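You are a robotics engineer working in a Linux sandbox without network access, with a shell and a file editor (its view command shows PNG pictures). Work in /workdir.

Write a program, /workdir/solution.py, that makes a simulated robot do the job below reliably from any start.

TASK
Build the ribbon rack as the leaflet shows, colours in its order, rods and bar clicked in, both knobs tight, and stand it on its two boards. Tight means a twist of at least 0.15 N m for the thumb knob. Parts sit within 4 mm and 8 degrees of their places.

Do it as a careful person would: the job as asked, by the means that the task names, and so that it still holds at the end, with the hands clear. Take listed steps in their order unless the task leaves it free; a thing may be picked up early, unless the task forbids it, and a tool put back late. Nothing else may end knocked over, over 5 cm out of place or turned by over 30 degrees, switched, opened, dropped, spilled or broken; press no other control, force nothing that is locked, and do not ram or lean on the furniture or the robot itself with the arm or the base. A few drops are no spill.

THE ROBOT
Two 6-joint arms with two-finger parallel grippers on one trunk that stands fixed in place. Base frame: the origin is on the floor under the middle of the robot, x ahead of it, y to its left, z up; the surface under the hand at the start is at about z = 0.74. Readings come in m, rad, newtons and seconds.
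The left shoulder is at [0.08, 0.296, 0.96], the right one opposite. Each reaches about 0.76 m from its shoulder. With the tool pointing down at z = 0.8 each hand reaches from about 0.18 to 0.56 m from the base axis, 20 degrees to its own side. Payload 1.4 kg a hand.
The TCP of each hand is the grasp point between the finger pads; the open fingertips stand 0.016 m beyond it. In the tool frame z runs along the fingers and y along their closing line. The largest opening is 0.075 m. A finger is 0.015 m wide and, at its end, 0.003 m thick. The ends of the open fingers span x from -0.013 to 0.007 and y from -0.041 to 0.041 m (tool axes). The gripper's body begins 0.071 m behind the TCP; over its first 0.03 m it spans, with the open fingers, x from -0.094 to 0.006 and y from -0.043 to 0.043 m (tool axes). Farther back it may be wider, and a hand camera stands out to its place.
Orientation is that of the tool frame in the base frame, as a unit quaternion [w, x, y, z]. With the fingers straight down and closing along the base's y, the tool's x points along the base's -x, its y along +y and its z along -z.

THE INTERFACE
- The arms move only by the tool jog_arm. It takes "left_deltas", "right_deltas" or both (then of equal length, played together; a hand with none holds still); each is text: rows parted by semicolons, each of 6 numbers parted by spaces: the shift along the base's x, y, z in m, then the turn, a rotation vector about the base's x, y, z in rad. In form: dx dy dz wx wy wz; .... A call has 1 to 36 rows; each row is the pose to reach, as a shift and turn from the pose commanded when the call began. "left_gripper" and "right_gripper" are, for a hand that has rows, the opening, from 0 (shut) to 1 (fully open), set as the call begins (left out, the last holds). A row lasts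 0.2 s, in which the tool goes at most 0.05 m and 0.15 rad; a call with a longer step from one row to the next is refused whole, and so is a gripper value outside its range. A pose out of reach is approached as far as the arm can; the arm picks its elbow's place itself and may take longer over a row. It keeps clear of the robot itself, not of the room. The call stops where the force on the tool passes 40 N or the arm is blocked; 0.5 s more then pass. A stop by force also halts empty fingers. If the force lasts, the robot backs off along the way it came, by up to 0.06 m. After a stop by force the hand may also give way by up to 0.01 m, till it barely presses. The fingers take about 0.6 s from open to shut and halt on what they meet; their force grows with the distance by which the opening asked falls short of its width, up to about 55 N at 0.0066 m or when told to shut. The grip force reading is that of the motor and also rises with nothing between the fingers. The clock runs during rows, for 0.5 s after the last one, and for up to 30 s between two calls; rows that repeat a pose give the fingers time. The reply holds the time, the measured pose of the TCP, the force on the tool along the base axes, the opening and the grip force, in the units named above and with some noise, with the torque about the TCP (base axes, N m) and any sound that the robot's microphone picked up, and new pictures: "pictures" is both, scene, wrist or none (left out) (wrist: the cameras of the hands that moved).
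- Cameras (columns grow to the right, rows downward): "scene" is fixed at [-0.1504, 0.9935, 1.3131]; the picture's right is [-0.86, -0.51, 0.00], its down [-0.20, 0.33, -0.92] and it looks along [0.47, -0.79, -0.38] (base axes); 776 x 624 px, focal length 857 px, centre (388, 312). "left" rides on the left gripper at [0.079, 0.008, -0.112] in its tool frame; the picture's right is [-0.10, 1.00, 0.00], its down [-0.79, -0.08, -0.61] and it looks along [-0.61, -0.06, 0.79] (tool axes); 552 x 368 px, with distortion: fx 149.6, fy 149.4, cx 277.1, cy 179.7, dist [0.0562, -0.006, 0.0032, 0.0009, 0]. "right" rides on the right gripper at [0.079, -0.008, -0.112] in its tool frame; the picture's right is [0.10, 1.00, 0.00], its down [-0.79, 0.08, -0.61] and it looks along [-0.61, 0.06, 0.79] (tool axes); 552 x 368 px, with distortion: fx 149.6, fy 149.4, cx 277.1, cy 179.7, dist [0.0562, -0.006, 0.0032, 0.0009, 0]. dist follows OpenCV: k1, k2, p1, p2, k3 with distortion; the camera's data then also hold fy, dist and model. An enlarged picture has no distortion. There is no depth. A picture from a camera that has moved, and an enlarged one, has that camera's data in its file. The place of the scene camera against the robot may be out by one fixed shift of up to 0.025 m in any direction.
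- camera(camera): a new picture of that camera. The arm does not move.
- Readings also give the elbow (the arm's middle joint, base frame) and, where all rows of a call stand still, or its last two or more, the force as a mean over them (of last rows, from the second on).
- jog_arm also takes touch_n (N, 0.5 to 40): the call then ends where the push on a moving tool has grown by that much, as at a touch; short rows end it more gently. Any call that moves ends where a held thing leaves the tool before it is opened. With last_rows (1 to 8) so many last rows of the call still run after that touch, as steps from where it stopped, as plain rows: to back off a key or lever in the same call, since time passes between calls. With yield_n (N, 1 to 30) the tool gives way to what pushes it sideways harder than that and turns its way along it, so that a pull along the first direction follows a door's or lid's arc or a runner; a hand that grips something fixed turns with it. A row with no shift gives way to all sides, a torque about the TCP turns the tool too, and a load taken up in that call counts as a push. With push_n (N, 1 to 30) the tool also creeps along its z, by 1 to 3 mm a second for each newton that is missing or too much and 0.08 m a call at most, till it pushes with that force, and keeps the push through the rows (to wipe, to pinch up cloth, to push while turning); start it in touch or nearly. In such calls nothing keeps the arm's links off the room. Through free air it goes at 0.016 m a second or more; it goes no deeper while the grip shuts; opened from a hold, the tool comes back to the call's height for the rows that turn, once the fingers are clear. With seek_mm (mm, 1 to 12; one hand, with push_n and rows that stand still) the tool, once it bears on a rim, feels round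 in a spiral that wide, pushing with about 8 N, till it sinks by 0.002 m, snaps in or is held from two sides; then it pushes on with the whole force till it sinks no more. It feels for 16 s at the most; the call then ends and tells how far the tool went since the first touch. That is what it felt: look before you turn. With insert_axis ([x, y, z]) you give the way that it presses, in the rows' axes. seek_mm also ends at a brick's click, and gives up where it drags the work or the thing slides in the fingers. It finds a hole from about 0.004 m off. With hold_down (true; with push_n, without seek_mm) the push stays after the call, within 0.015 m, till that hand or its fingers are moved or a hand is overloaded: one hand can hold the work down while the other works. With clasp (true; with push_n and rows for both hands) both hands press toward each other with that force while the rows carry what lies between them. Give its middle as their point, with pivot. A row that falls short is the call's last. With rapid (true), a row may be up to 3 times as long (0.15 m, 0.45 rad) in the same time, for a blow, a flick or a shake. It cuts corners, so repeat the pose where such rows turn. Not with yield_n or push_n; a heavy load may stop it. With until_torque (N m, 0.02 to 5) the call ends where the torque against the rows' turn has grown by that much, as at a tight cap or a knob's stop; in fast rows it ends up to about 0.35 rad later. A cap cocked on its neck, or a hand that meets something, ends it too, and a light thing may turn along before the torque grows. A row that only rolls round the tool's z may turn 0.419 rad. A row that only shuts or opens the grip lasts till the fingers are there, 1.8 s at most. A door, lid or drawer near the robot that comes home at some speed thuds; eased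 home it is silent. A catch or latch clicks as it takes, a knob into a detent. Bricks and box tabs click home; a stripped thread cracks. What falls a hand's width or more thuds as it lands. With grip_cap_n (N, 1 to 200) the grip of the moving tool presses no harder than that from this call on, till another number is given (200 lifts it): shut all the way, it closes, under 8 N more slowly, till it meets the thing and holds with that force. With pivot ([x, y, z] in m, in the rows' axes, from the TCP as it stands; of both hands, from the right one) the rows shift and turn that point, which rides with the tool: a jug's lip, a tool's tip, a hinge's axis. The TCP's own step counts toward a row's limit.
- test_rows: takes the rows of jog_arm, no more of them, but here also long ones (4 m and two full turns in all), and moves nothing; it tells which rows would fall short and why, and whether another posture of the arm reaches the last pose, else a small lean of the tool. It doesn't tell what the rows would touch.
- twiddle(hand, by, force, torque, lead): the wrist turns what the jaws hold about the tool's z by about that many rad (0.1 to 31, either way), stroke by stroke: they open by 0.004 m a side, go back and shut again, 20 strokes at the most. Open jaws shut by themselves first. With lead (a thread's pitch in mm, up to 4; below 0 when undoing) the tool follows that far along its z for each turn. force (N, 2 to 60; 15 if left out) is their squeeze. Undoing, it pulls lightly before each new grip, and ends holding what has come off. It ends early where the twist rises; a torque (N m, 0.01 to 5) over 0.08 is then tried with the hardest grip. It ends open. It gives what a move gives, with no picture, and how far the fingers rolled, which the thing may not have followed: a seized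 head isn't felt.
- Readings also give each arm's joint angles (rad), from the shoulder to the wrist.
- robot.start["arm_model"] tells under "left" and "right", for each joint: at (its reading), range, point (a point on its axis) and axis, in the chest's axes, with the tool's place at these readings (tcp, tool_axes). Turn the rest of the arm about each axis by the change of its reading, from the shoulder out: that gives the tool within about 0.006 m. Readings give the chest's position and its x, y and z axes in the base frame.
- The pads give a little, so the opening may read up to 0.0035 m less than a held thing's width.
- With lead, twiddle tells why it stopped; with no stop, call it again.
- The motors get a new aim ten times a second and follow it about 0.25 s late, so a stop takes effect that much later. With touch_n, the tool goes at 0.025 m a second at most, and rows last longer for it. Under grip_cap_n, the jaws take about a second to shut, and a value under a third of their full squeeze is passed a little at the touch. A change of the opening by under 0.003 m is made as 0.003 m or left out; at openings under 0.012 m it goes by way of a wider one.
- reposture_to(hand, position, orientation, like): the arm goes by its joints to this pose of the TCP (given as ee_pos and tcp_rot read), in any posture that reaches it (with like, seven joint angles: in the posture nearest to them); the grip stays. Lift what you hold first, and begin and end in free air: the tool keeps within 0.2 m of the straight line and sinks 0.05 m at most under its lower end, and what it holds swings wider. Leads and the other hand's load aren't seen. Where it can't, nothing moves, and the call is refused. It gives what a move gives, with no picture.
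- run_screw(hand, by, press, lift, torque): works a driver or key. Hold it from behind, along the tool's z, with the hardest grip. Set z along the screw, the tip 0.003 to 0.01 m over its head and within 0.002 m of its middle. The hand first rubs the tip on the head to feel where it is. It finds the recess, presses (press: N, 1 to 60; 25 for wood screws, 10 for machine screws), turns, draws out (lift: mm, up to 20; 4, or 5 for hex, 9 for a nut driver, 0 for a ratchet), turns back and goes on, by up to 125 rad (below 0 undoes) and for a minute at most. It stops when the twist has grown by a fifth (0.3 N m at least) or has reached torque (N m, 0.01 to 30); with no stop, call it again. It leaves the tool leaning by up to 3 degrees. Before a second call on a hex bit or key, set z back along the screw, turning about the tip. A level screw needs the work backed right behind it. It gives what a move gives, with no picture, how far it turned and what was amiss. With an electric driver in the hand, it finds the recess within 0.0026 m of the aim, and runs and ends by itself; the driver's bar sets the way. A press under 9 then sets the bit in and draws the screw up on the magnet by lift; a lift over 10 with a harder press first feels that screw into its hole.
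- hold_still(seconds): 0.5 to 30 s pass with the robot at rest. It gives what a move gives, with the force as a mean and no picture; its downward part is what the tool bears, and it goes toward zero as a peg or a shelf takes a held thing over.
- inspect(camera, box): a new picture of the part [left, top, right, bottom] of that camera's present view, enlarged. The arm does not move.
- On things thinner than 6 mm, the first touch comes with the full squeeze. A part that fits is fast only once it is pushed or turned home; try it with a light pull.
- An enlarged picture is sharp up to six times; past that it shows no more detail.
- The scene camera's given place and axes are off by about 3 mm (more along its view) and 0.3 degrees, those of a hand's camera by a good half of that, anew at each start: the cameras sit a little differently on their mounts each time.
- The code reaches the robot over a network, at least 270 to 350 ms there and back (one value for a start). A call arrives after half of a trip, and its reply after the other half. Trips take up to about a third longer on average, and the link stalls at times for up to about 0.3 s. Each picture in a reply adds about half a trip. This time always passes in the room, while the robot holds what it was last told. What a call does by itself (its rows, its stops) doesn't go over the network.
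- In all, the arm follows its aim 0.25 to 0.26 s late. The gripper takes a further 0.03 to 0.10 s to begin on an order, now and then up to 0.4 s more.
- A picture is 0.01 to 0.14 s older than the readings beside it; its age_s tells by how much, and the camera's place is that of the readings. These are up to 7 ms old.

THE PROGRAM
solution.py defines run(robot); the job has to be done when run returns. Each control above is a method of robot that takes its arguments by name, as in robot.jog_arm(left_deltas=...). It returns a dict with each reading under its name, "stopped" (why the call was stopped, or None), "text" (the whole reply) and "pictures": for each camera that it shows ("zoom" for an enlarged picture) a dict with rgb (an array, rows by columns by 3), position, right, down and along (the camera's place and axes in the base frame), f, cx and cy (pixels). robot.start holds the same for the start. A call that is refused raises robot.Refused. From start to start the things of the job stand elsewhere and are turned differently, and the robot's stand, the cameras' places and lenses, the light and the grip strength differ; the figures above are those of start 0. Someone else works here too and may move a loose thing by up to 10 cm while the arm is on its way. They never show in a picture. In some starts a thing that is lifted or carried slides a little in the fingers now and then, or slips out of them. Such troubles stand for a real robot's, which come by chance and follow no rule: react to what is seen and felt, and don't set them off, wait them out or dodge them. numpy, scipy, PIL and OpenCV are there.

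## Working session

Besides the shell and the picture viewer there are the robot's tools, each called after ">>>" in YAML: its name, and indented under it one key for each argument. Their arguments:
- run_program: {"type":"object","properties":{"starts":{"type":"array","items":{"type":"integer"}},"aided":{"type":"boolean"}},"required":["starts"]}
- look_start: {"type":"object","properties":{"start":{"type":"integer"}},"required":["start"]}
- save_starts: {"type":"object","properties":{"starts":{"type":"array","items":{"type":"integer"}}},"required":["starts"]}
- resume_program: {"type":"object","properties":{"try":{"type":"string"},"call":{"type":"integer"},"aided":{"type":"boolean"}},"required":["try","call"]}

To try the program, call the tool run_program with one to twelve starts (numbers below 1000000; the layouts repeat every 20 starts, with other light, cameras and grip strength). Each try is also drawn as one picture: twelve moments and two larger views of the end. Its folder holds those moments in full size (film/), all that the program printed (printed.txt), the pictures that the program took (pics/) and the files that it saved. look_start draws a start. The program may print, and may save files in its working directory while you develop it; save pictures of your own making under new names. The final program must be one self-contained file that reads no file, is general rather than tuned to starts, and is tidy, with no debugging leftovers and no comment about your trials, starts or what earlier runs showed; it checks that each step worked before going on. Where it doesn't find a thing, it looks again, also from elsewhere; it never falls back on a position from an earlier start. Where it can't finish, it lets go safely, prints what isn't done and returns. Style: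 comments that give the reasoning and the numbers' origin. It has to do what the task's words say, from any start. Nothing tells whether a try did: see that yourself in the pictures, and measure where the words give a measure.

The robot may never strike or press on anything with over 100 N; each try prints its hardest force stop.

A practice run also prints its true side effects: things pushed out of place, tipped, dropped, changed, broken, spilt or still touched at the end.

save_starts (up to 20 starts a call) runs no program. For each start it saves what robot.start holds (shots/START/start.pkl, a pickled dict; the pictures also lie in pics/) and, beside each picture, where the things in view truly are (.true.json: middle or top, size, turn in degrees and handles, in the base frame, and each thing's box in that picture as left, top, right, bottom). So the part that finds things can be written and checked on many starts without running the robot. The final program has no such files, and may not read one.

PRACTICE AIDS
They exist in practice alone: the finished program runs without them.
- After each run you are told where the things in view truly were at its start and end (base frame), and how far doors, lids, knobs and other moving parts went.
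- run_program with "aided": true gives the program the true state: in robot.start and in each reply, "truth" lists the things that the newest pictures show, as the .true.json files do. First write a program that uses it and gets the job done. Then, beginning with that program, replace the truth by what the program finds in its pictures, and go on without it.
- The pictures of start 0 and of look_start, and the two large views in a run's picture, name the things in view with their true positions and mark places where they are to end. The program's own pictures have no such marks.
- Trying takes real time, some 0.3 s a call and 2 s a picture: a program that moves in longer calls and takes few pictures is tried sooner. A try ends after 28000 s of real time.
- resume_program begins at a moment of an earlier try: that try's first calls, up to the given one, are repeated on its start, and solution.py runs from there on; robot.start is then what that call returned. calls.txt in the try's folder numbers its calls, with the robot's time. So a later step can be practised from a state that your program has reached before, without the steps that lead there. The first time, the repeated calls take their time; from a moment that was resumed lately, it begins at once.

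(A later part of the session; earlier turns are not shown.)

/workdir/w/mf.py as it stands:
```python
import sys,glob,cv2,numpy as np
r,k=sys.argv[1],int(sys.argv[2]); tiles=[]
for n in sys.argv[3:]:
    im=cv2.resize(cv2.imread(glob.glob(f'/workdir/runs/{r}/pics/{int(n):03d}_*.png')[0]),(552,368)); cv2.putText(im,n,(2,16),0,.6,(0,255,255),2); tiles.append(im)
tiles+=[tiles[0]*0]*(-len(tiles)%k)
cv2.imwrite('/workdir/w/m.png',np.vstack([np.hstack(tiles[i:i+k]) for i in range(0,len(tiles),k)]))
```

View /workdir/w/m2.png

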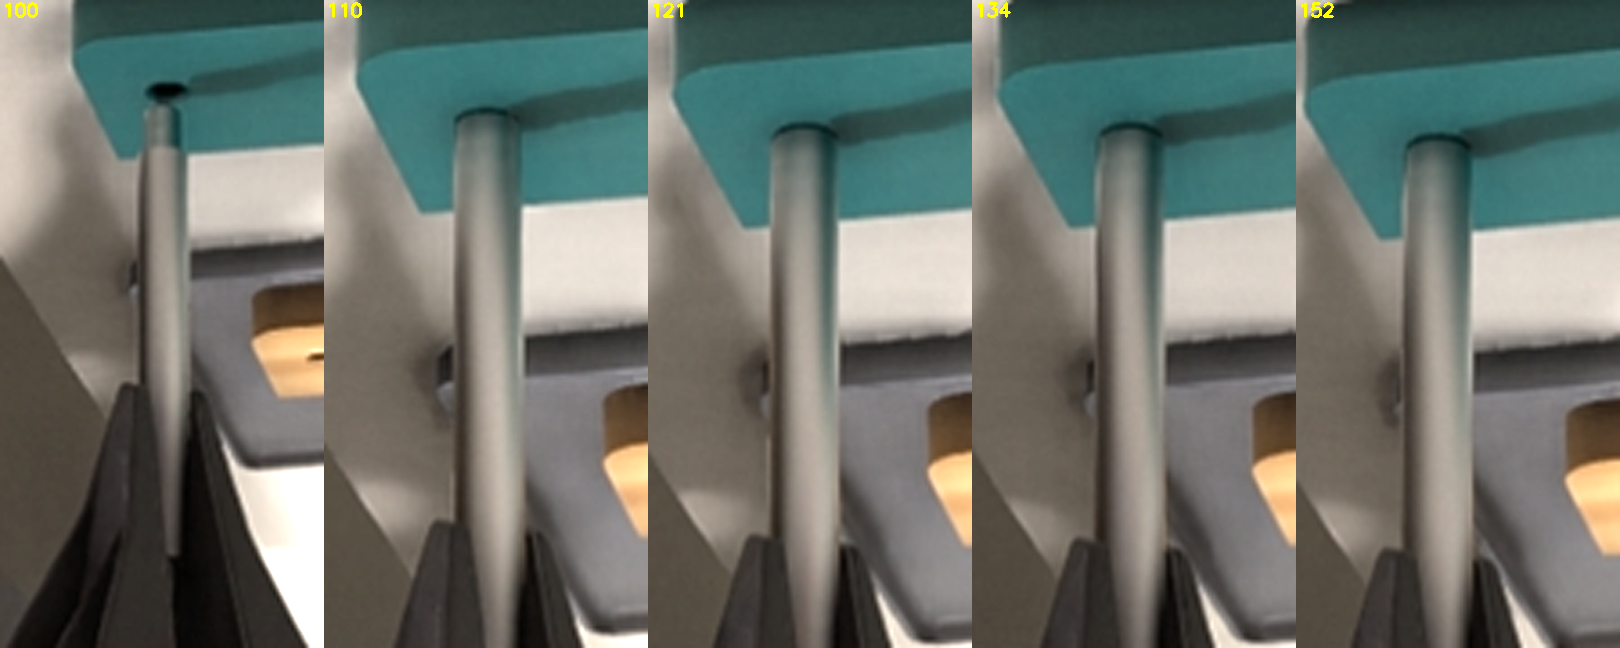

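View /workdir/w/m.png

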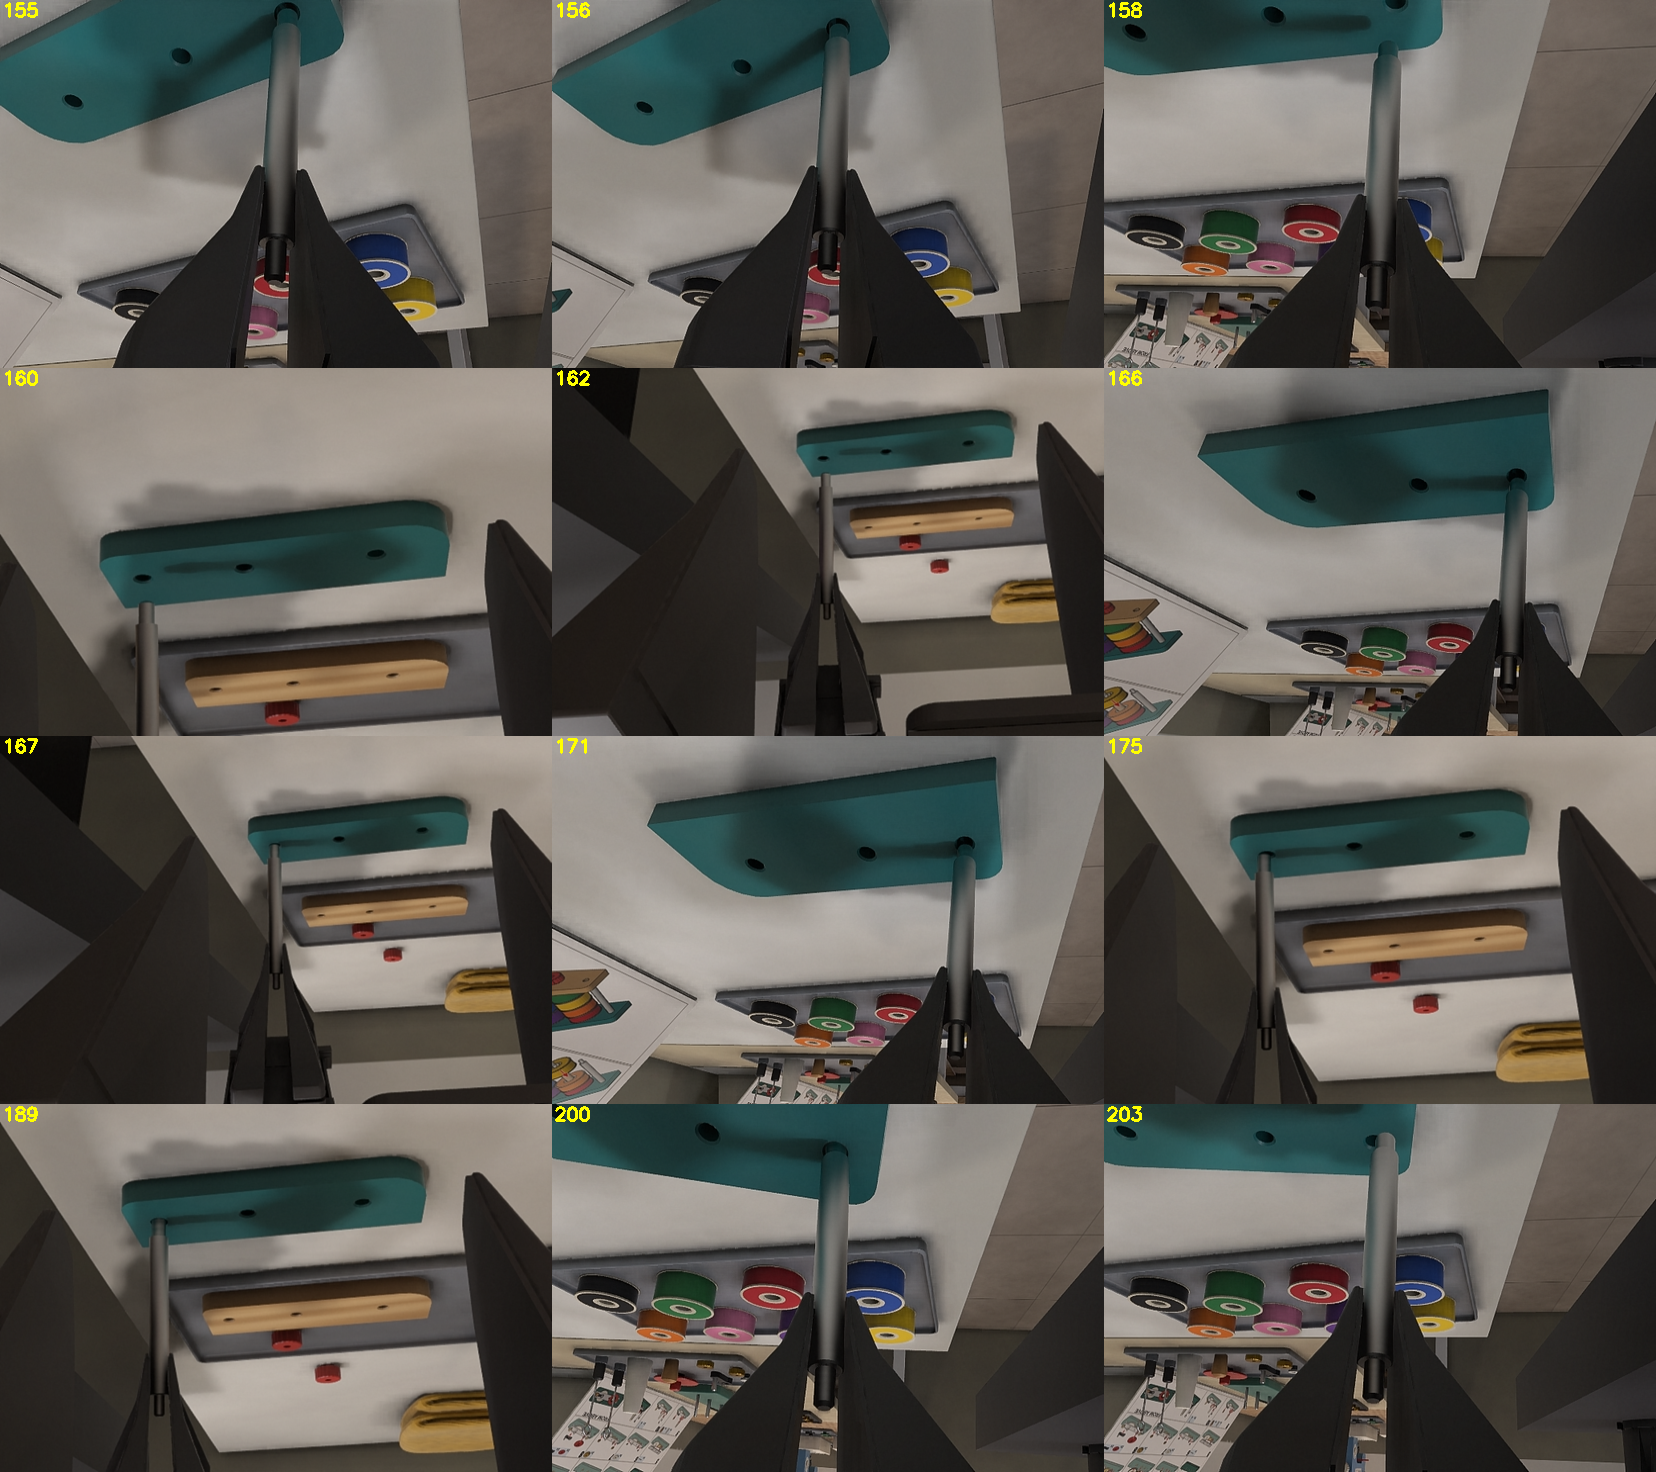

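```bash
cd /workdir && python w/mf.py 039_start115 3 206 209 218 219 231 237 239 243 247 248 259 283; for r in runs/038* runs/033*; do grep " feel " $r/trace.txt | awk '{n=substr($1,2,length($1)-2)+0; c=(n-p==3)?c+1:1; p=n; if(c>1) printf "%s:%s%d ", n,$3,c}'; done; echo; cat runs/038*/trace.txt runs/033*/trace.txt | grep -c " feel "
```

```text
171:red2 351:closing2 354:closing3 402:knob2 93:rod2 117:rod2 275:yellow2 90:rod2 201:blue2 121:rod2 231:orange2 225:orange2 132:rod2 366:closing2 507:knob2 99:rod2 128:rod2 138:rod2 90:rod2 329:green2 386:knob2 121:rod2 353:closing2 157:rod2 188:rod2 221:purple2 94:rod2 97:rod3 314:black2 509:knob2 62:guide2 118:rod2 285:yellow2 128:rod2 132:rod2 347:black2 97:guide2 130:rod2 556:knob2 559:knob3 98:rod2 259:pink2 95:rod2 
373
```

View /workdir/w/m.png

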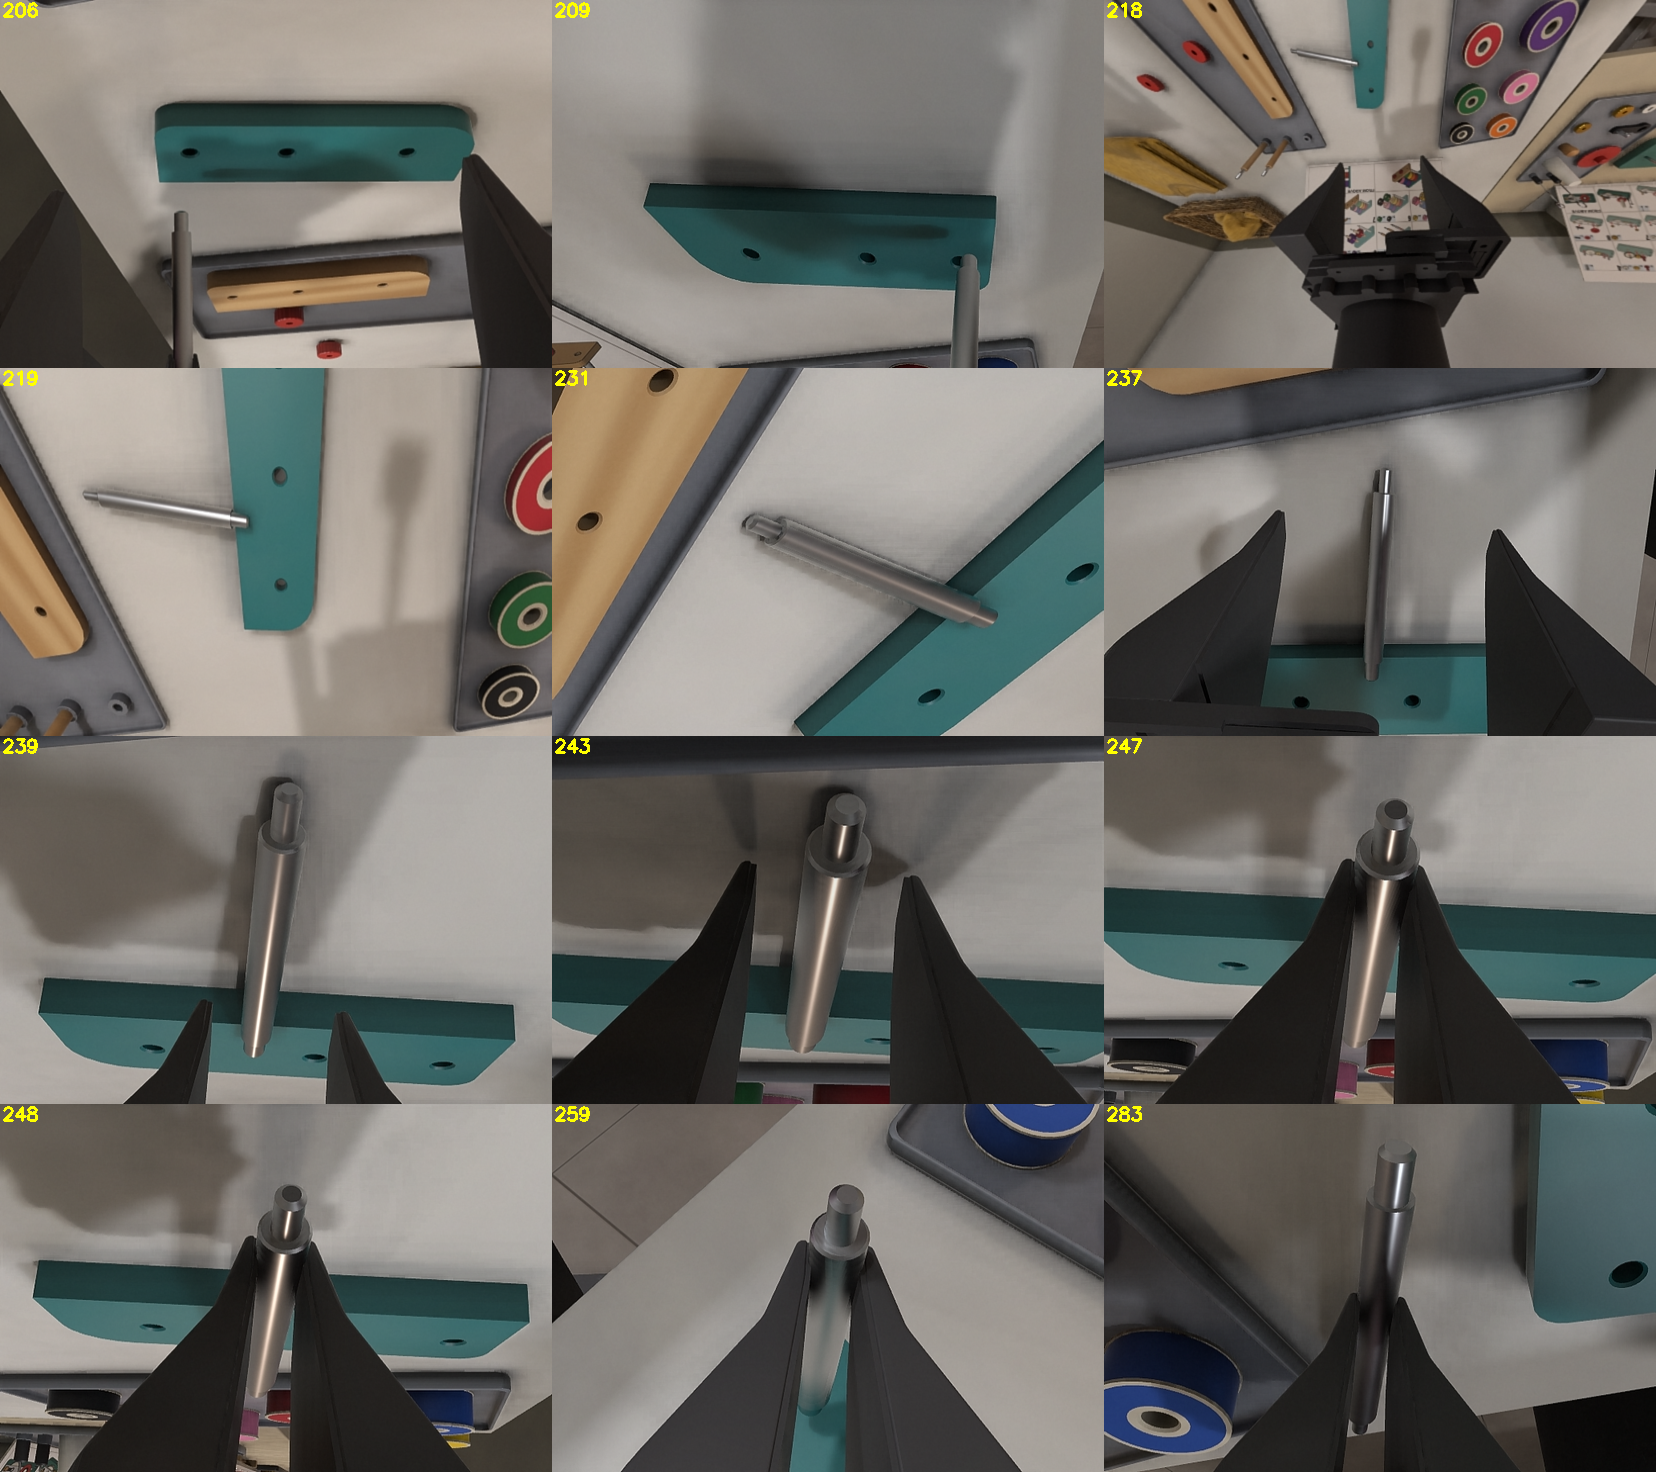

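```bash
cd /workdir && cmp solution.py w/final_039.py && wc -l solution.py src/*.py && grep -n "swing" solution.py
```

```text
  2009 solution.py
   127 src/a_head.py
    94 src/b_belief.py
   193 src/c_shapes.py
   279 src/d_vision.py
   282 src/e_arm.py
   236 src/f_find.py
   167 src/g_plan.py
   638 src/h_job.py
   100 src/z_dev.py
  4125 total
113:def swing(start, end):
865:        straight elbow counts as a limit, as small corrections would need large swings of it."""
1929:        # grips lightly, and lets the rack swing into line with its fingers as it lifts.
```

```bash
cd /workdir && cat src/h_job.py
```

```text
# ---------------------------------------------------------------------------------------------------------------------
# Handling parts.

LIFT = 25 * MM      # a part is raised this far before it is carried: over the trays' rims and out of a socket


class Hands(Bench):
    """Finds, fetches and sets down parts with whichever arm suits."""

    NUDGED, MOVED = doubt(3, 0.5, 0.3, 3), doubt(10, 1, 0.5, 10)
    SLID, SLID_FAR = doubt(0.8, 0.8, 1.2, 0.5), doubt(5, 5, 10, 5)

    def __init__(self, robot):
        super().__init__(robot)
        self.attempt = 0        # at the present step; later ones keep smaller margins and leave more to chance

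    def travel(self, arm, goal, opening=None, exact=False):
        way = partial(Space(self, arm, moving=True).way, opening=max(arm.width, opening or 0),
                      load=bulk(self.riders(arm), arm.pose))
        for stops in ([arm.pose, goal], [arm.pose, arm.lookout(), goal]):
            legs = [way(start, end) for start, end in zip(stops, stops[1:])]
            if None not in legs:
                return self.guard(arm, arm.move(*sum(legs, ()), opening=opening, exact=exact))
        raise Mishap(f"there is no clear way for the {arm.side} arm")

    def guard(self, arm, reply):
        """Checks that a move went through, and that what the hand held is still there."""
        for part in self.parts:
            if part.parent is arm and arm.width + PAD_GIVE < girth(part)[0] - 4 * MM:
                part.attach(None)
                part.found, part.fallen = False, True
                raise Mishap(f"the {part.name} is not in the fingers")
        if reply["stopped"]:
            raise Mishap(f"the {arm.side} arm was stopped: {reply['stopped']}")

    def station(self, arm, goal):
        if np.linalg.norm(twist_between(arm.pose, goal) * [1, 1, 1, 0.3, 0.3, 0.3]) > 25 * MM:
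            self.travel(arm, goal, OPENING if not self.riders(arm) else None)

    def make_room(self, arm, point):
        """Takes the other arm away if it is near where this one is to work."""
        other = self.other(arm)
        if (other.pose[1, 3] - point[1]) * other.sign < 0.23:
            self.park(other)

    def park(self, arm):
        self.station(arm, pose([0.28, 0.44 * arm.sign, 0.97], tool_axes(0, 12 * DEG)))

    def watch(self, arm):
        """Holds a camera where it sees the rack from the side, through the gap between its fingers."""
        rack = self.base.position
        self.station(arm, pose([rack[0], rack[1] + 0.28 * arm.sign, 0.91], tool_axes(-90 * DEG * arm.sign, 30 * DEG)))

    def other(self, arm):
        return self.right if arm is self.left else self.left

    def overlook(self, arm, *spot):
        self.station(arm, arm.lookout(*spot))
        return arm.picture()

    def survey(self):
        """Finds all the parts, and learns how the cameras sit from the look of their own fingertips."""
        for arm in self.arms:
            arm.move(arm.lookout(), opening=OPENING)
            self.see(arm.picture(arm.tips.edges(arm.camera.position)["at"]), arm.tips)
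        for arm, parts in ((self.left, [self.base, *self.rolls.values()]),
                           (self.right, [self.lid, *self.rods, self.bar, *self.knobs])):
            overview = arm.picture()
            if self.base.found:
                self.look(arm, self.base)
            for part in parts:
                self.spot(arm, part, self.guesses(overview, part))
        # The fingers may have hidden some. The bar comes last, as it is found by way of the rods.
        for part in sorted(self.parts, key=lambda part: part is self.bar):
            if not part.found:
                self.find(part)
        self.place_trays()

    def find(self, part):
        """Looks for a part from one place after another, and then once more in case it has fallen over."""
        dbg("find", part.name)
        arms = sorted(self.arms, key=lambda arm: -arm.sign * part.position[1])
        views = [(arm, x, y) for x, y in ((0.30, 0.22), (0.38, 0.05), (0.26, 0.36), (0.26, 0.05)) for arm in arms]
        for part.fallen in sorted({part.fallen, True}):
            for arm, x, y in views[self.attempt:] + views[:self.attempt]:
                self.make_room(arm, [x, y * arm.sign])
                overview = self.overlook(arm, x, y)
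                # A twin has to be pinned down in this view first, or it might be taken for the part.
                for twin in self.parts:
                    if twin.name == part.name and twin.found:
                        self.look(arm, twin, margin=20)
                self.spot(arm, part, self.guesses(overview, part))
                if part.found and part.round and part.on_side:
                    self.examine(part)
                if part.found:
                    if self.surveyed:
                        self.place_leaflet(part)
                    return
        raise Trouble(f"the {part.name} is nowhere to be seen")

    def examine(self, part):
        """Checks a part on its side from close by, where it shows better which end is which."""
        choice = self.get_at(part)
        if choice is None:
            part.found = False
            return
        arm, hand = choice[0], part.pose @ choice[1]
        self.make_room(arm, part.position)
        self.travel(arm, shifted(hand, (self.headroom(part, hand) + 20 * MM) * UP), OPENING)
        flip = pose(2 * part.skin[:, 2].mean() * UP, turn([np.pi, 0, 0]))
        self.spot(arm, part, [[part.pose, part.pose @ flip]])

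    def track(self, arm, part, *doubts):
        """Learns where a part is from a picture, allowing for more and more that may have happened to it."""
        before = self.belief.cov.copy()
        for sigma in doubts:
            part.loosen(sigma)
            if self.look(arm, part, margin=10 + 1500 * sigma[0])[0]:
                return True
        self.belief.cov = before
        return False

    def keep_track(self, part, *arms):
        """Looks at a part on the table with these cameras; at least one has to see it."""
        if not any([self.track(arm, part, np.zeros(6), self.NUDGED, self.MOVED) for arm in arms]):
            part.found = False
            raise Mishap(f"the {part.name} is not where it was")

    def confirm(self, arm, part):
        """Checks that a part sits on the rack as it should, with either camera."""
        for count, eye in enumerate([arm, self.other(arm)] * 2):
            if count == 2:
                self.watch(eye)
            elif count == 3:
                self.overlook(eye, self.base.position[0] - 0.04, 0.14)
            if self.track(eye, self.base, np.zeros(6), self.NUDGED, self.MOVED) and self.look(eye, part)[0]:
                return
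        part.attach(None)
        part.found, part.fallen = False, True
        raise Mishap(f"the {part.name} does not sit as it should")

    def choose(self, part, goal=None, ignored=()):
        """The best arm and grip for taking a part to its goal (or just away), or None."""
        rated = []
        carried, slack = [part] + self.riders(part), min(self.attempt / 4, 0.6)
        opening = girth(part)[1]
        jaws = taper(*((z, back, 7, -opening / MM / 2, opening / MM / 2) for z, back in ((16, -6), (-14, -28))))
        rack = [rider for rider in self.riders(self.base) if rider not in carried]
        for arm in self.arms:
            here, there = (Space(self, arm, [*ignored, *without], slack=slack) for without in ((), carried))
            for grip, mark in grips(part):
                hand, end = part.pose @ grip, arm.lookout()
                ease = here.ease(hand, opening, self.headroom(part, hand))
                # Nothing else, such as a tray's rim, may come between the fingers.
                if ease > 0 and (between := there.gap(jaws, hand)) > 0.5 * MM:
                    onward, seat = goal.best(there, part, inverse(grip)) if goal else (0, None)
                    if seat is not None:
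                        end = shifted(goal.world(seat), goal.rise * UP) @ grip
                    # Where the rack stands between the camera and the fingers, the grip could not be checked.
                    eye = put(hand, arm.mount[:3, 3])
                    mark += 3 * any(rider.hides(eye, hand[None, :3, 3], 5 * MM)[0] for rider in rack)
                    ease += min(between / (3 * MM), 1) + onward - mark + 0.2 * self.attempt * self.random.normal()
                    rated.append((ease, there, grip, hand, end))
        for ease, space, grip, hand, end in sorted(rated, key=lambda entry: -entry[0])[:6]:
            if ease > -np.inf and space.way(shifted(hand, LIFT * UP), end, girth(part)[0], bulk(carried, hand)):
                dbg("choose", part.name, "%.2f" % ease, space.arm.side, _where_hand(hand))
                return space.arm, grip
        dbg("choose", part.name, "none", sum(entry[0] > -np.inf for entry in rated))
        return None

    def get_at(self, part, goal=None):
        """Like `choose`, but where only the rack is in the way, it is moved aside first."""
        rack, choice = self.base, self.choose(part, goal)
        if choice or part is rack or not self.choose(part, goal, ignored=[rack] + self.riders(rack)):
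            return choice
        for place in islice(self.free_places(rack, rack.position, [pose(axes=rack.pose[:3, :3])]), 40):
            # It will not come down exactly there.
            with rack.supposed(shifted(place, 6 * MM * unit(part.position - place[:3, 3]))):
                helps = self.choose(part, goal)
            aside = Goal(None, [place], LIFT)
            if helps and self.choose(rack, aside):
                self.lay(rack, aside)
                return self.choose(part, goal)
        return None

    def headroom(self, part, hand):
        """How far over its grip the hand has to be for the fingertips to clear the part by about 15 mm."""
        top = max(put(each.pose, each.skin)[:, 2].max() for each in [part] + self.riders(part))
        return round(top + 32 * MM - hand[2, 3], 2)

    def pick(self, arm, part, grip):
        self.make_room(arm, part.position)
        rise = self.headroom(part, part.pose @ grip)
        self.travel(arm, shifted(part.pose @ grip, rise * UP), girth(part)[1], exact=True)
        self.keep_track(part, arm)
        arm.settle(shifted(part.pose @ grip, rise * UP), 3 * MM)
        self.guard(arm, arm.move(part.pose @ grip, exact=True, touch_n=6))
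        self.keep_track(part, arm)
        arm.settle(part.pose @ grip, 1.2 * MM, touch_n=6)
        arm.grip(0)
        if abs(arm.width + PAD_GIVE - girth(part)[0]) > 2 * MM:
            arm.grip(girth(part)[1])
            arm.move(shifted(arm.pose, rise * UP), stride=15 * MM)
            part.loosen(self.NUDGED)
            raise Mishap(f"the fingers did not close on the {part.name} alone")
        part.attach(arm)
        part.loosen(self.SLID_FAR if part.fallen else doubt(1, 0.5, 1, 1))
        part.sunk = part.fallen = False
        self.guard(arm, arm.move(shifted(arm.pose, LIFT * UP), stride=8 * MM))

    def check_hold(self, arm, part):
        if not self.track(arm, part, self.SLID, self.SLID_FAR):
            raise Mishap(f"the {part.name} lies oddly in the fingers")

    def fetch(self, part, goal):
        """Gets a part into a hand that can take it to its goal. Gives the arm and the seat."""
        for _ in range(4):
            if not part.found:
                self.find(part)
            # Against its grey socket the bar's end does not show, so it is first checked over the teal board.
            faint = part is self.bar and part.sunk
            if part.parent not in self.arms:
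                choice = self.get_at(part, goal) or self.get_at(part) and self.choose(part, self.stopover(part, goal))
                if not choice:
                    part.found = False
                    raise Mishap(f"there is no room for the hand at the {part.name}")
                self.pick(choice[0], part, choice[1])
            arm = part.parent
            if not faint:
                self.check_hold(arm, part)
            seat = goal.best(Space(self, arm, slack=1), part, part.local)[1]
            if seat is not None:
                return arm, seat
            self.lay(part, self.stopover(part, goal))
        raise Mishap(f"no grip suits the {part.name}")

    def free_places(self, part, near, rests):
        """Poses of a part on the table or a tray, clear of all else, the nearest to a point first. `rests` are its
        poses on a floor at the origin."""
        cloud, shape = Space(self, self.left, [part] + self.riders(part)).cloud, Block(part.skin[::3])
        spots = [(x, y) for x in np.arange(self.front + 50 * MM, 0.46, 25 * MM) for y in np.arange(-0.3, 0.31, 25 * MM)]
        for spot in sorted(spots, key=lambda spot: np.linalg.norm(spot - near[:2]) + 2 * abs(spot[0] - 0.33)):
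            for rest in rests:
                frame = shifted(rest, [*spot, self.floor(spot)])
                if shape.distance(put(inverse(frame), cloud)) > 12 * MM:
                    yield frame

    def stopover(self, part, goal):
        """A free place that the part can be taken to now, and to its goal from there."""
        halfway = (goal.world(goal.seats[0])[:3, 3] + part.position) / 2
        places = self.free_places(part, halfway, rests(part, part.on_side, 30))
        # An upright rod would topple.
        if part.kind != "rod" or part.on_side:
            for place in islice(places, 300):
                stop = Goal(None, spun(place) if part.round and not part.on_side else [place], LIFT)
                if part.parent in self.arms:
                    there = stop.best(Space(self, part.parent, slack=0.6), part, part.local)[1] is not None
                else:
                    there = self.choose(part, stop)
                with part.supposed(place):
                    if there and self.choose(part, goal):
                        return stop
        part.found = part.parent in self.arms
        raise Mishap(f"the {part.name} cannot be taken to its place")

    def put_by(self, part):
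        """Frees a hand of a part that may lie anyhow in its fingers, by lowering it until it touches."""
        arm = part.parent
        space, rest = Space(self, arm, slack=1), pose(axes=part.pose[:3, :3])
        rest[2, 3] = -put(rest, part.skin)[:, 2].min()
        for frame in self.free_places(part, part.position, [rest]):
            hand = frame @ inverse(part.local)
            if space.ease(hand, girth(part)[1], 40 * MM) > -np.inf:
                self.make_room(arm, hand[:3, 3])
                self.travel(arm, shifted(hand, 40 * MM * UP))
                arm.creep(shifted(hand, -3 * MM * UP), touch_n=4)
                self.let_go(arm, part, None, frame, self.MOVED, self.headroom(part, arm.pose))
                part.found, part.fallen = False, True
                return
        raise Mishap(f"there is no room to put the {part.name} down")

    def withdraw(self):
        """Puts down what is still held, and takes both hands up and away."""
< truncated lines 284-345 >
...rn True
            stray += 0.4 * (miss[:2] - shift)
            arm.move(shifted(aim(mouth + 3 * MM), [*shift - stray, 0]))
            self.base.loosen(doubt(1.5, 0, 0, 1))
            part.loosen(doubt(0.2, 0.2, 0.3, 0.2))
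            self.look(self.other(arm), part, self.base)
        return False

    def back_out(self, arm, aim, height, message):
        arm.press(0)
        arm.move(shifted(arm.pose, (aim(height)[2, 3] - arm.pose[2, 3]) * UP), stride=8 * MM)
        raise Mishap(message)


# ---------------------------------------------------------------------------------------------------------------------
# The job, in the leaflet's order.

STACKS = {"far": ["purple", "blue", "pink", "black"], "middle": ["red", "orange", "yellow", "green"]}


def tight(twists):
    """Whether these readings show a knob tight. 0.15 N m is asked for, and the wrist's friction adds some 0.02. A
    reading scatters by 0.03 and drops whenever the rack or the fingers slip, so the three highest count."""
    return sum(twist >= 0.2 for twist in twists) >= 3


class Job(Hands):
    def lane(self):
        """How far ahead the rack's middle is to be, and the y of the trays' rims to its right and left. Both upright
        hands reach only about 0.45 m from their shoulders, so it is kept near."""
        x = max(0.32, self.front + BOARD_LENGTH / 2 - 35 * MM)
        left, right = (put(tray.pose, tray.skin) for tray in self.trays)
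        left, right = (rim[np.abs(rim[:, 0] - x) < BOARD_LENGTH / 2 + 5 * MM, 1] for rim in (left, right))
        return x, right.max(), left.min()

    @property
    def front(self):
        """x of the trays' near ends. The table reaches at least 30 mm nearer."""
        return min(put(tray.pose, tray.skin)[:, 0].min() for tray in self.trays)

    @property
    def site(self):
        """Where the rack is built."""
        x, right, left = self.lane()
        return pose([x, np.clip(-0.01, right + 48 * MM, left - 48 * MM), TABLE], turn(-90 * DEG * UP))

    def lay_base(self):
        self.lay(self.base, Goal(None, [self.site], LIFT))

    def ready_rack(self, insist=False):
        """Sees to it that the rack is on the table. If it has been moved off its site it is put back, though not in
        the middle of a step, as it may be aside for a reason."""
        if self.base.parent in self.arms:
            self.put_by(self.base)
        if not self.base.found:
            self.find(self.base)
        off = twist_between(self.base.pose, self.site)
        if (insist or self.attempt == 0) and 1 < max(np.linalg.norm(off[:2]) / (22 * MM), abs(off[5]) / (12 * DEG)):
            if not self.base.on_side:
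                self.lay_base()

    def plant(self, rod, hole):
        self.ready_rack()
        seat = pose(HOLES[hole] + BOARD_THICK * UP)
        arm, aim = self.bring(rod, Goal(self.base, spun(seat), TENON + 15 * MM))
        self.line_up(arm, rod, aim, TENON + 4 * MM, [self.base])
        if not self.feel_in(arm, rod, aim, TENON):
            self.back_out(arm, aim, TENON + 15 * MM, f"the {rod.name} did not find its hole")
        self.guard(arm, arm.creep(shifted(arm.pose, (aim(-1 * MM)[2, 3] - arm.pose[2, 3]) * UP)))
        self.base.loosen(doubt(2, 0, 0, 2))
        dbg("proud", (arm.pose[2, 3] - aim(0)[2, 3]) * 1e3)
        # It clicks in at 12 to 18 N.
        if not any("snap" in arm.press(newtons)["text"] for newtons in (14, 20, 26, 32)):
            self.back_out(arm, aim, TENON + 15 * MM, f"the {rod.name} did not click in")
        self.let_go(arm, rod, self.base, seat, doubt(0.1, 0.2, 0.3, 0), self.headroom(rod, arm.pose))
        self.confirm(arm, rod)
        if hole == "middle":
            self.base.handle = "stud"

    def thread(self, colour, hole):
        self.ready_rack()
        roll, rod = self.rolls[colour], self.posts[hole]
        level = sum(ROLL_HEIGHTS[below] for below in STACKS[hole][:STACKS[hole].index(colour)])
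        # The stud would meet the palm, so the lowest rolls slide the last part of the way by themselves.
        start = max(level, 50 * MM)
        top = SPAN + STUD - start
        arm, aim = self.bring(roll, Goal(rod, spun(pose(start * UP)), top + 15 * MM))
        self.line_up(arm, roll, aim, top + 4 * MM, [self.base, rod])
        # The bore passes the stud freely, but can catch on the rod's shoulder, 2 mm below its top.
        if not self.feel_in(arm, roll, aim, SPAN - 2 * MM - start):
            self.back_out(arm, aim, top + 15 * MM, f"the {roll.name} did not go onto its rod")
        space = Space(self, arm)
        low = min([0] + [height for height in np.arange(level - start, 0, 2 * MM)
                         if space.room(aim(height), arm.width)[1] > -5 * MM])
        self.guard(arm, arm.creep(aim(low)))
        dbg("roll at", put(inverse(rod.pose), roll.position) * 1e3, "wanted", (start + low) * 1e3)
        self.base.loosen(doubt(1, 0, 0, 1))
        rise = aim(top + 15 * MM)[2, 3] - arm.pose[2, 3]
        self.let_go(arm, roll, rod, pose(level * UP), doubt(0.7, 0.5, 0.5, 0), rise)
        self.confirm(arm, roll)

    def close(self):
        self.ready_rack()
        seat = pose((BOARD_THICK + SPAN) * UP)
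        arm, aim = self.bring(self.lid, Goal(self.base, [seat], STUD + 15 * MM))
        self.line_up(arm, self.lid, aim, STUD + 4 * MM, [self.base, self.bar, *self.rods])
        if not (self.feel_in(arm, self.lid, aim, STUD) and self.feel_in(arm, self.lid, aim, PIN - 1 * MM)):
            self.back_out(arm, aim, STUD + 15 * MM, "the closing board did not go onto the studs")
        self.guard(arm, arm.creep(aim(-2 * MM)))
        self.base.loosen(doubt(1, 0, 0, 1))
        dbg("lid at", put(inverse(self.base.pose), self.lid.position) * 1e3)
        self.let_go(arm, self.lid, self.base, seat, doubt(0.5, 0.5, 0.5, 0.5), 45 * MM)
        self.confirm(arm, self.lid)

    def fasten(self, knob, hole):
        self.ready_rack()
        if knob.parent is not self.posts[hole]:
            self.cap(knob, self.posts[hole])
        self.tighten(knob)
        self.base.handle = "lid"

    def cap(self, knob, rod):
        seat, tip = pose((SPAN + BOARD_THICK) * UP), STUD - BOARD_THICK
        arm, aim = self.bring(knob, Goal(rod, spun(seat), tip + 15 * MM))
        self.line_up(arm, knob, aim, tip + 4 * MM, [self.base, self.lid, rod])
        if not self.feel_in(arm, knob, aim, tip):
            self.back_out(arm, aim, tip + 15 * MM, "the knob did not go onto its stud")
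        # The thread takes hold about 4 mm above the board.
        self.guard(arm, arm.creep(aim(3 * MM)))
        self.base.loosen(doubt(1, 0, 0, 1))
        self.let_go(arm, knob, rod, shifted(seat, 4 * MM * UP), doubt(0.2, 1, 0.5, 0), self.headroom(knob, arm.pose))
        self.confirm(arm, knob)

    def tighten(self, knob):
        """Screws a knob down stroke by stroke. The hand pushes down as it turns, as only the table's friction keeps
        the rack from turning along."""
        # The arm with the longer stroke does it, or else the one whose hand is more upright.
        arm = min((self.right, self.left), key=lambda arm: round(sum(hand[2, 2] for hand in stroke(arm, knob)), 2))
        if not stroke(arm, knob):
            self.ready_rack(insist=True)
            raise Mishap("the knob was out of reach")
        self.watch(self.other(arm))
        self.travel(arm, shifted(stroke(arm, knob)[0], 25 * MM * UP), 45 * MM, exact=True)
        twists, gripped = [0], True
        # Four turns of 1 mm take about eight strokes.
        for _ in range(24):
            self.keep_track(self.base, arm)
            self.look(arm, knob, margin=20)
            hands = stroke(arm, knob)
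            if not hands:
                break
            arm.settle(hands[0], 1 * MM)
            arm.grip(0)
            dbg("stroke", len(hands), "gap", (knob.local[2, 3] - SPAN - BOARD_THICK) * 1e3)
            gripped = abs(arm.width + PAD_GIVE - girth(knob)[0]) < 2.5 * MM
            if gripped:
                twists += self.screw(arm, knob, len(hands) - 1, twists)
            arm.press(0)
            arm.grip(45 * MM)
            self.base.loosen(doubt(2, 0, 0, 3))
            knob.loosen(doubt(0, 0.5, 0, 0))
            if tight(twists) or not gripped:
                break
            here = np.argmin([np.linalg.norm(twist_between(arm.pose, hand)[3:]) for hand in hands])
            self.guard(arm, arm.move(*hands[here:0:-12], hands[0]))
        arm.move(shifted(arm.pose, 25 * MM * UP), stride=15 * MM)
        if not gripped:
            self.confirm(arm, knob)
        self.keep_track(self.base, *self.arms)
        self.look(arm, knob, margin=20)
        dbg("top gap", (knob.local[2, 3] - SPAN - BOARD_THICK) * 1e3)
        # The knob's height shows best from the side.
        knob.loosen(doubt(0, 2, 0, 0))
        self.look(self.other(arm), knob, margin=20)
        dbg("tight, gap", (knob.local[2, 3] - SPAN - BOARD_THICK) * 1e3)
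        if not tight(twists) or knob.local[2, 3] > SPAN + BOARD_THICK + 1.5 * MM:
            raise Mishap("the knob is not down and tight")

    def screw(self, arm, knob, count, earlier):
        """Turns a gripped knob by up to `count` tenths of a radian: quickly until it seats, and then bit by bit under
        a harder push until it is tight. Gives the twists felt, which follow the `earlier` ones."""
        arm.press(10)
        start, twists = arm.pose, []
        path = [arm.reading_for(swivelled(start, knob.position, -step / 10 * UP)) for step in range(count + 1)]
        if max(earlier[-3:]) < 0.1:
            rows = [arm.pressing(10, reading) for reading in path[1:35]]
            if not arm.jog(rows + rows[-1:] * 2, until_torque=0.12)["stopped"]:
                return twists
        here = np.argmin([np.linalg.norm(twist_between(arm.reading, reading)[3:]) for reading in path])
        # With a push of 30 N the table holds the rack against 0.2 N m or more, and the pads just hold on the knob.
        self.guard(arm, arm.press(30))
        for reading in path[here + 1:]:
            rows = steps(arm.command, arm.pressing(30, reading), 30 * MM)
            self.guard(arm, arm.jog(rows + rows[-1:] * 3))
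            twists.append(arm.torque[2])
            dbg("twist", arm.torque, arm.force)
            if tight(earlier + twists):
                break
        return twists

    def take_rack(self, arm):
        """Gets the rack into the hand, 15 mm above the table."""
        rack = self.base
        rack.handle = "edge"

        def hand(back):
            return rack.pose @ swivelled(RACK_GRIP, RACK_PINCH, [0, lean, 0]) @ pose([0, 0, -back])

        # While the rack lies flat, this grip needs a level hand, which the wrist cannot quite give. So the hand leans,
        # grips lightly, and lets the rack swing into line with its fingers as it lifts.
        for lean in np.arange(0, 21, 2) * DEG:
            if min(arm.leeway(hand(0)), arm.leeway(hand(30 * MM))) > 0.25:
                break
        dbg("lean", lean / DEG)
        self.watch(self.other(arm))
        self.travel(arm, hand(30 * MM), girth(rack)[1], exact=True)
        for back in (22 * MM, 0):
            self.keep_track(rack, *self.arms)
            self.guard(arm, arm.move(hand(back), exact=True, touch_n=6))
        self.keep_track(rack, arm)
        arm.settle(hand(0), 1.2 * MM, touch_n=6)
        arm.grip(0, grip_cap_n=10)
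        arm.move(shifted(arm.pose, (15 * MM + BOARD_WIDTH * np.sin(lean)) * UP), stride=3 * MM)
        arm.grip(0, grip_cap_n=200)
        rack.assume(arm, inverse(RACK_GRIP), doubt(3, 1, 1.5, 3))
        self.guard(arm, arm.move(arm.pose))
        self.check_hold(arm, rack)

    def stand_up(self):
        """Tips the rack to the right, onto the boards' square-cornered edges, and sets it down between the trays."""
        arm, rack = self.left, self.base
        rack.kind = rack.name = "rack"
        if rack.parent is not arm or rack.handle != "edge":
            rack.handle = "lid"
            self.ready_rack(insist=True)
            if angle_between(rack.pose[:3, 0], -UP) < 2 * DEG:
                return
            self.take_rack(arm)
        x, right, left = self.lane()
        spot = np.array([x, min(left - 20 * MM, max(0.07, right + 140 * MM)), TABLE])
        edge, yaw = put(rack.pose, [BOARD_WIDTH / 2, 0, 0]), yaw_of(rack.pose[:3, 1]) - np.pi / 2
        # The edge gets over its spot in the first half of the turn, so a slip would leave the rack between the trays.
        angles = np.linspace(angle_between(rack.axis, UP), np.pi / 2, 13)[1:]
        path = [tipped(edge + share * (spot + 15 * MM * UP - edge), yaw - share * wrapped(yaw + np.pi / 2), angle)
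                for share, angle in zip(np.minimum(np.arange(1, 13) / 6, 1), angles)]
        self.guard(arm, arm.move(*(frame @ inverse(rack.local) for frame in path), exact=True))
        self.check_hold(arm, rack)
        self.look(self.other(arm), rack, margin=20)
        seat = tipped(spot, -np.pi / 2, np.pi / 2)
        self.guard(arm, arm.move(shifted(seat, 7 * MM * UP) @ inverse(rack.local), exact=True))
        self.set_down(arm, rack, seat)

    def steps(self):
        self.posts = dict(zip(("middle", "far"), self.rods))
        yield "finding the parts", self.survey
        yield "laying the teal board", self.lay_base
        for hole, rod in {"bar": self.bar, **self.posts}.items():
            yield f"clicking the {rod.name} into the {hole} hole", partial(self.plant, rod, hole)
        for layer in range(4):
            for hole, colours in STACKS.items():
                yield f"putting on the {colours[layer]} roll", partial(self.thread, colours[layer], hole)
        yield "putting on the closing board", self.close
        for knob, hole in zip(self.knobs, STACKS):
            yield f"screwing a knob onto the {hole} rod", partial(self.fasten, knob, hole)
        yield "standing the rack up", self.stand_up

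    def persist(self, name, step):
        """Tries a step until it works."""
        for self.attempt in range(8):
            try:
                # A new grip may help where the old one keeps failing.
                for part in self.parts:
                    if self.attempt % 4 == 3 and part.parent in self.arms and part.kind != "rack":
                        self.put_by(part)
                return step()
            except (Mishap, self.robot.Refused) as mishap:
                print(f"While {name}: {mishap}.")
                dbg("MISHAP", mishap)
        raise Trouble(f"{name} failed again and again")


def run(robot):
    job = Job(robot)
    undone = list(job.steps())
    try:
        while undone:
            checkpoint(job, undone[0][0].replace(" ", "_"))
            job.persist(*undone[0])
            del undone[0]
        print("The rack is built and stands on its boards.")
    except Trouble as trouble:
        print(f"Giving up, as {trouble}. Not done: {'; '.join(name for name, _ in undone)}.")
    checkpoint(job, "end")
    job.withdraw()
```

```bash
cd /workdir && sed -n 280,358p src/h_job.py
```

```text
        raise Mishap(f"there is no room to put the {part.name} down")

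    def withdraw(self):
        """Puts down what is still held, and takes both hands up and away."""
        for arm in self.arms:
            with suppress(Mishap, self.robot.Refused):
                for part in self.parts:
                    if part.parent is arm:
                        self.put_by(part)
                self.park(arm)

    def bring(self, part, goal):
        """Fetches a part and holds it over its seat. Gives the arm, and the hand's pose for any height over it."""
        arm, seat = self.fetch(part, goal)

        def aim(height):
            return shifted(goal.world(seat), height * UP) @ inverse(part.local)

        self.make_room(arm, goal.world(seat)[:3, 3])
        self.travel(arm, aim(goal.rise), exact=True)
        return arm, aim

    def let_go(self, arm, part, onto, local, sigma, rise):
        arm.press(0)
        arm.grip(girth(part)[1] - 4 * MM)
        part.assume(onto, local, sigma)
        arm.move(shifted(arm.pose, rise * UP), stride=15 * MM)

    def lay(self, part, goal):
        """Puts a part down on the table or a tray."""
        arm, aim = self.bring(part, goal)
        self.check_hold(arm, part)
        self.set_down(arm, part, aim(0) @ part.local)

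    def set_down(self, arm, part, seat):
        arm.creep(shifted(seat, -1.5 * MM * UP) @ inverse(part.local), touch_n=4)
        self.guard(arm, arm.press(1))
        seat = pose([*part.position[:2], seat[2, 3]], seat[:3, :3])
        self.let_go(arm, part, None, seat, doubt(3, 0.3, 0.1, 2), self.headroom(part, arm.pose))
        self.keep_track(part, arm)

    def line_up(self, arm, part, aim, height, landmarks):
        """Holds a part just over where it goes in, by what both cameras see of it and of the rack. One camera alone
        cannot tell well how far away a thing is."""
        self.check_hold(arm, part)
        self.watch(self.other(arm))
        self.keep_track(self.base, *self.arms)
        for _ in range(2):
            self.look(self.other(arm), part, also=landmarks, margin=30)
            arm.settle(aim(height), 0.8 * MM, touch_n=4)
            self.look(arm, part, *landmarks)
        arm.settle(aim(height), 0.6 * MM, touch_n=4)

    def feel_in(self, arm, part, aim, mouth):
        """Lowers a part 5 mm into a fit whose rim it meets at the height `mouth`. If it stops on the rim, the soft arm
        presses with only 3 N, but may drag the rack a little. So the rack is looked at anew, and after three misses
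        spots round about are tried."""
        # Going down, the joints' friction takes the hand off its line, mostly outward.
        stray = 0.9 * MM * unit((arm.pose[:3, 3] - arm.points[0])[:2])
        for shift in [np.zeros(2)] * 3 + [radius * np.array([np.cos(angle), np.sin(angle)])
                                          for radius in (1.2 * MM, 2.4 * MM) for angle in np.arange(5) * 144 * DEG]:
            self.guard(arm, arm.creep(shifted(aim(mouth - 5 * MM), [*shift - stray, 0])))
            miss = twist_between(aim(mouth - 5 * MM), arm.pose)
            dbg("feel", part.name, shift * 1e3, stray * 1e3, miss[:3] * 1e3)
            if miss[2] < 2.3 * MM:
                return True
            stray += 0.4 * (miss[:2] - shift)
            arm.move(shifted(aim(mouth + 3 * MM), [*shift - stray, 0]))
            self.base.loosen(doubt(1.5, 0, 0, 1))
            part.loosen(doubt(0.2, 0.2, 0.3, 0.2))
            self.look(self.other(arm), part, self.base)
        return False

    def back_out(self, arm, aim, height, message):
        arm.press(0)
        arm.move(shifted(arm.pose, (aim(height)[2, 3] - arm.pose[2, 3]) * UP), stride=8 * MM)
        raise Mishap(message)
```

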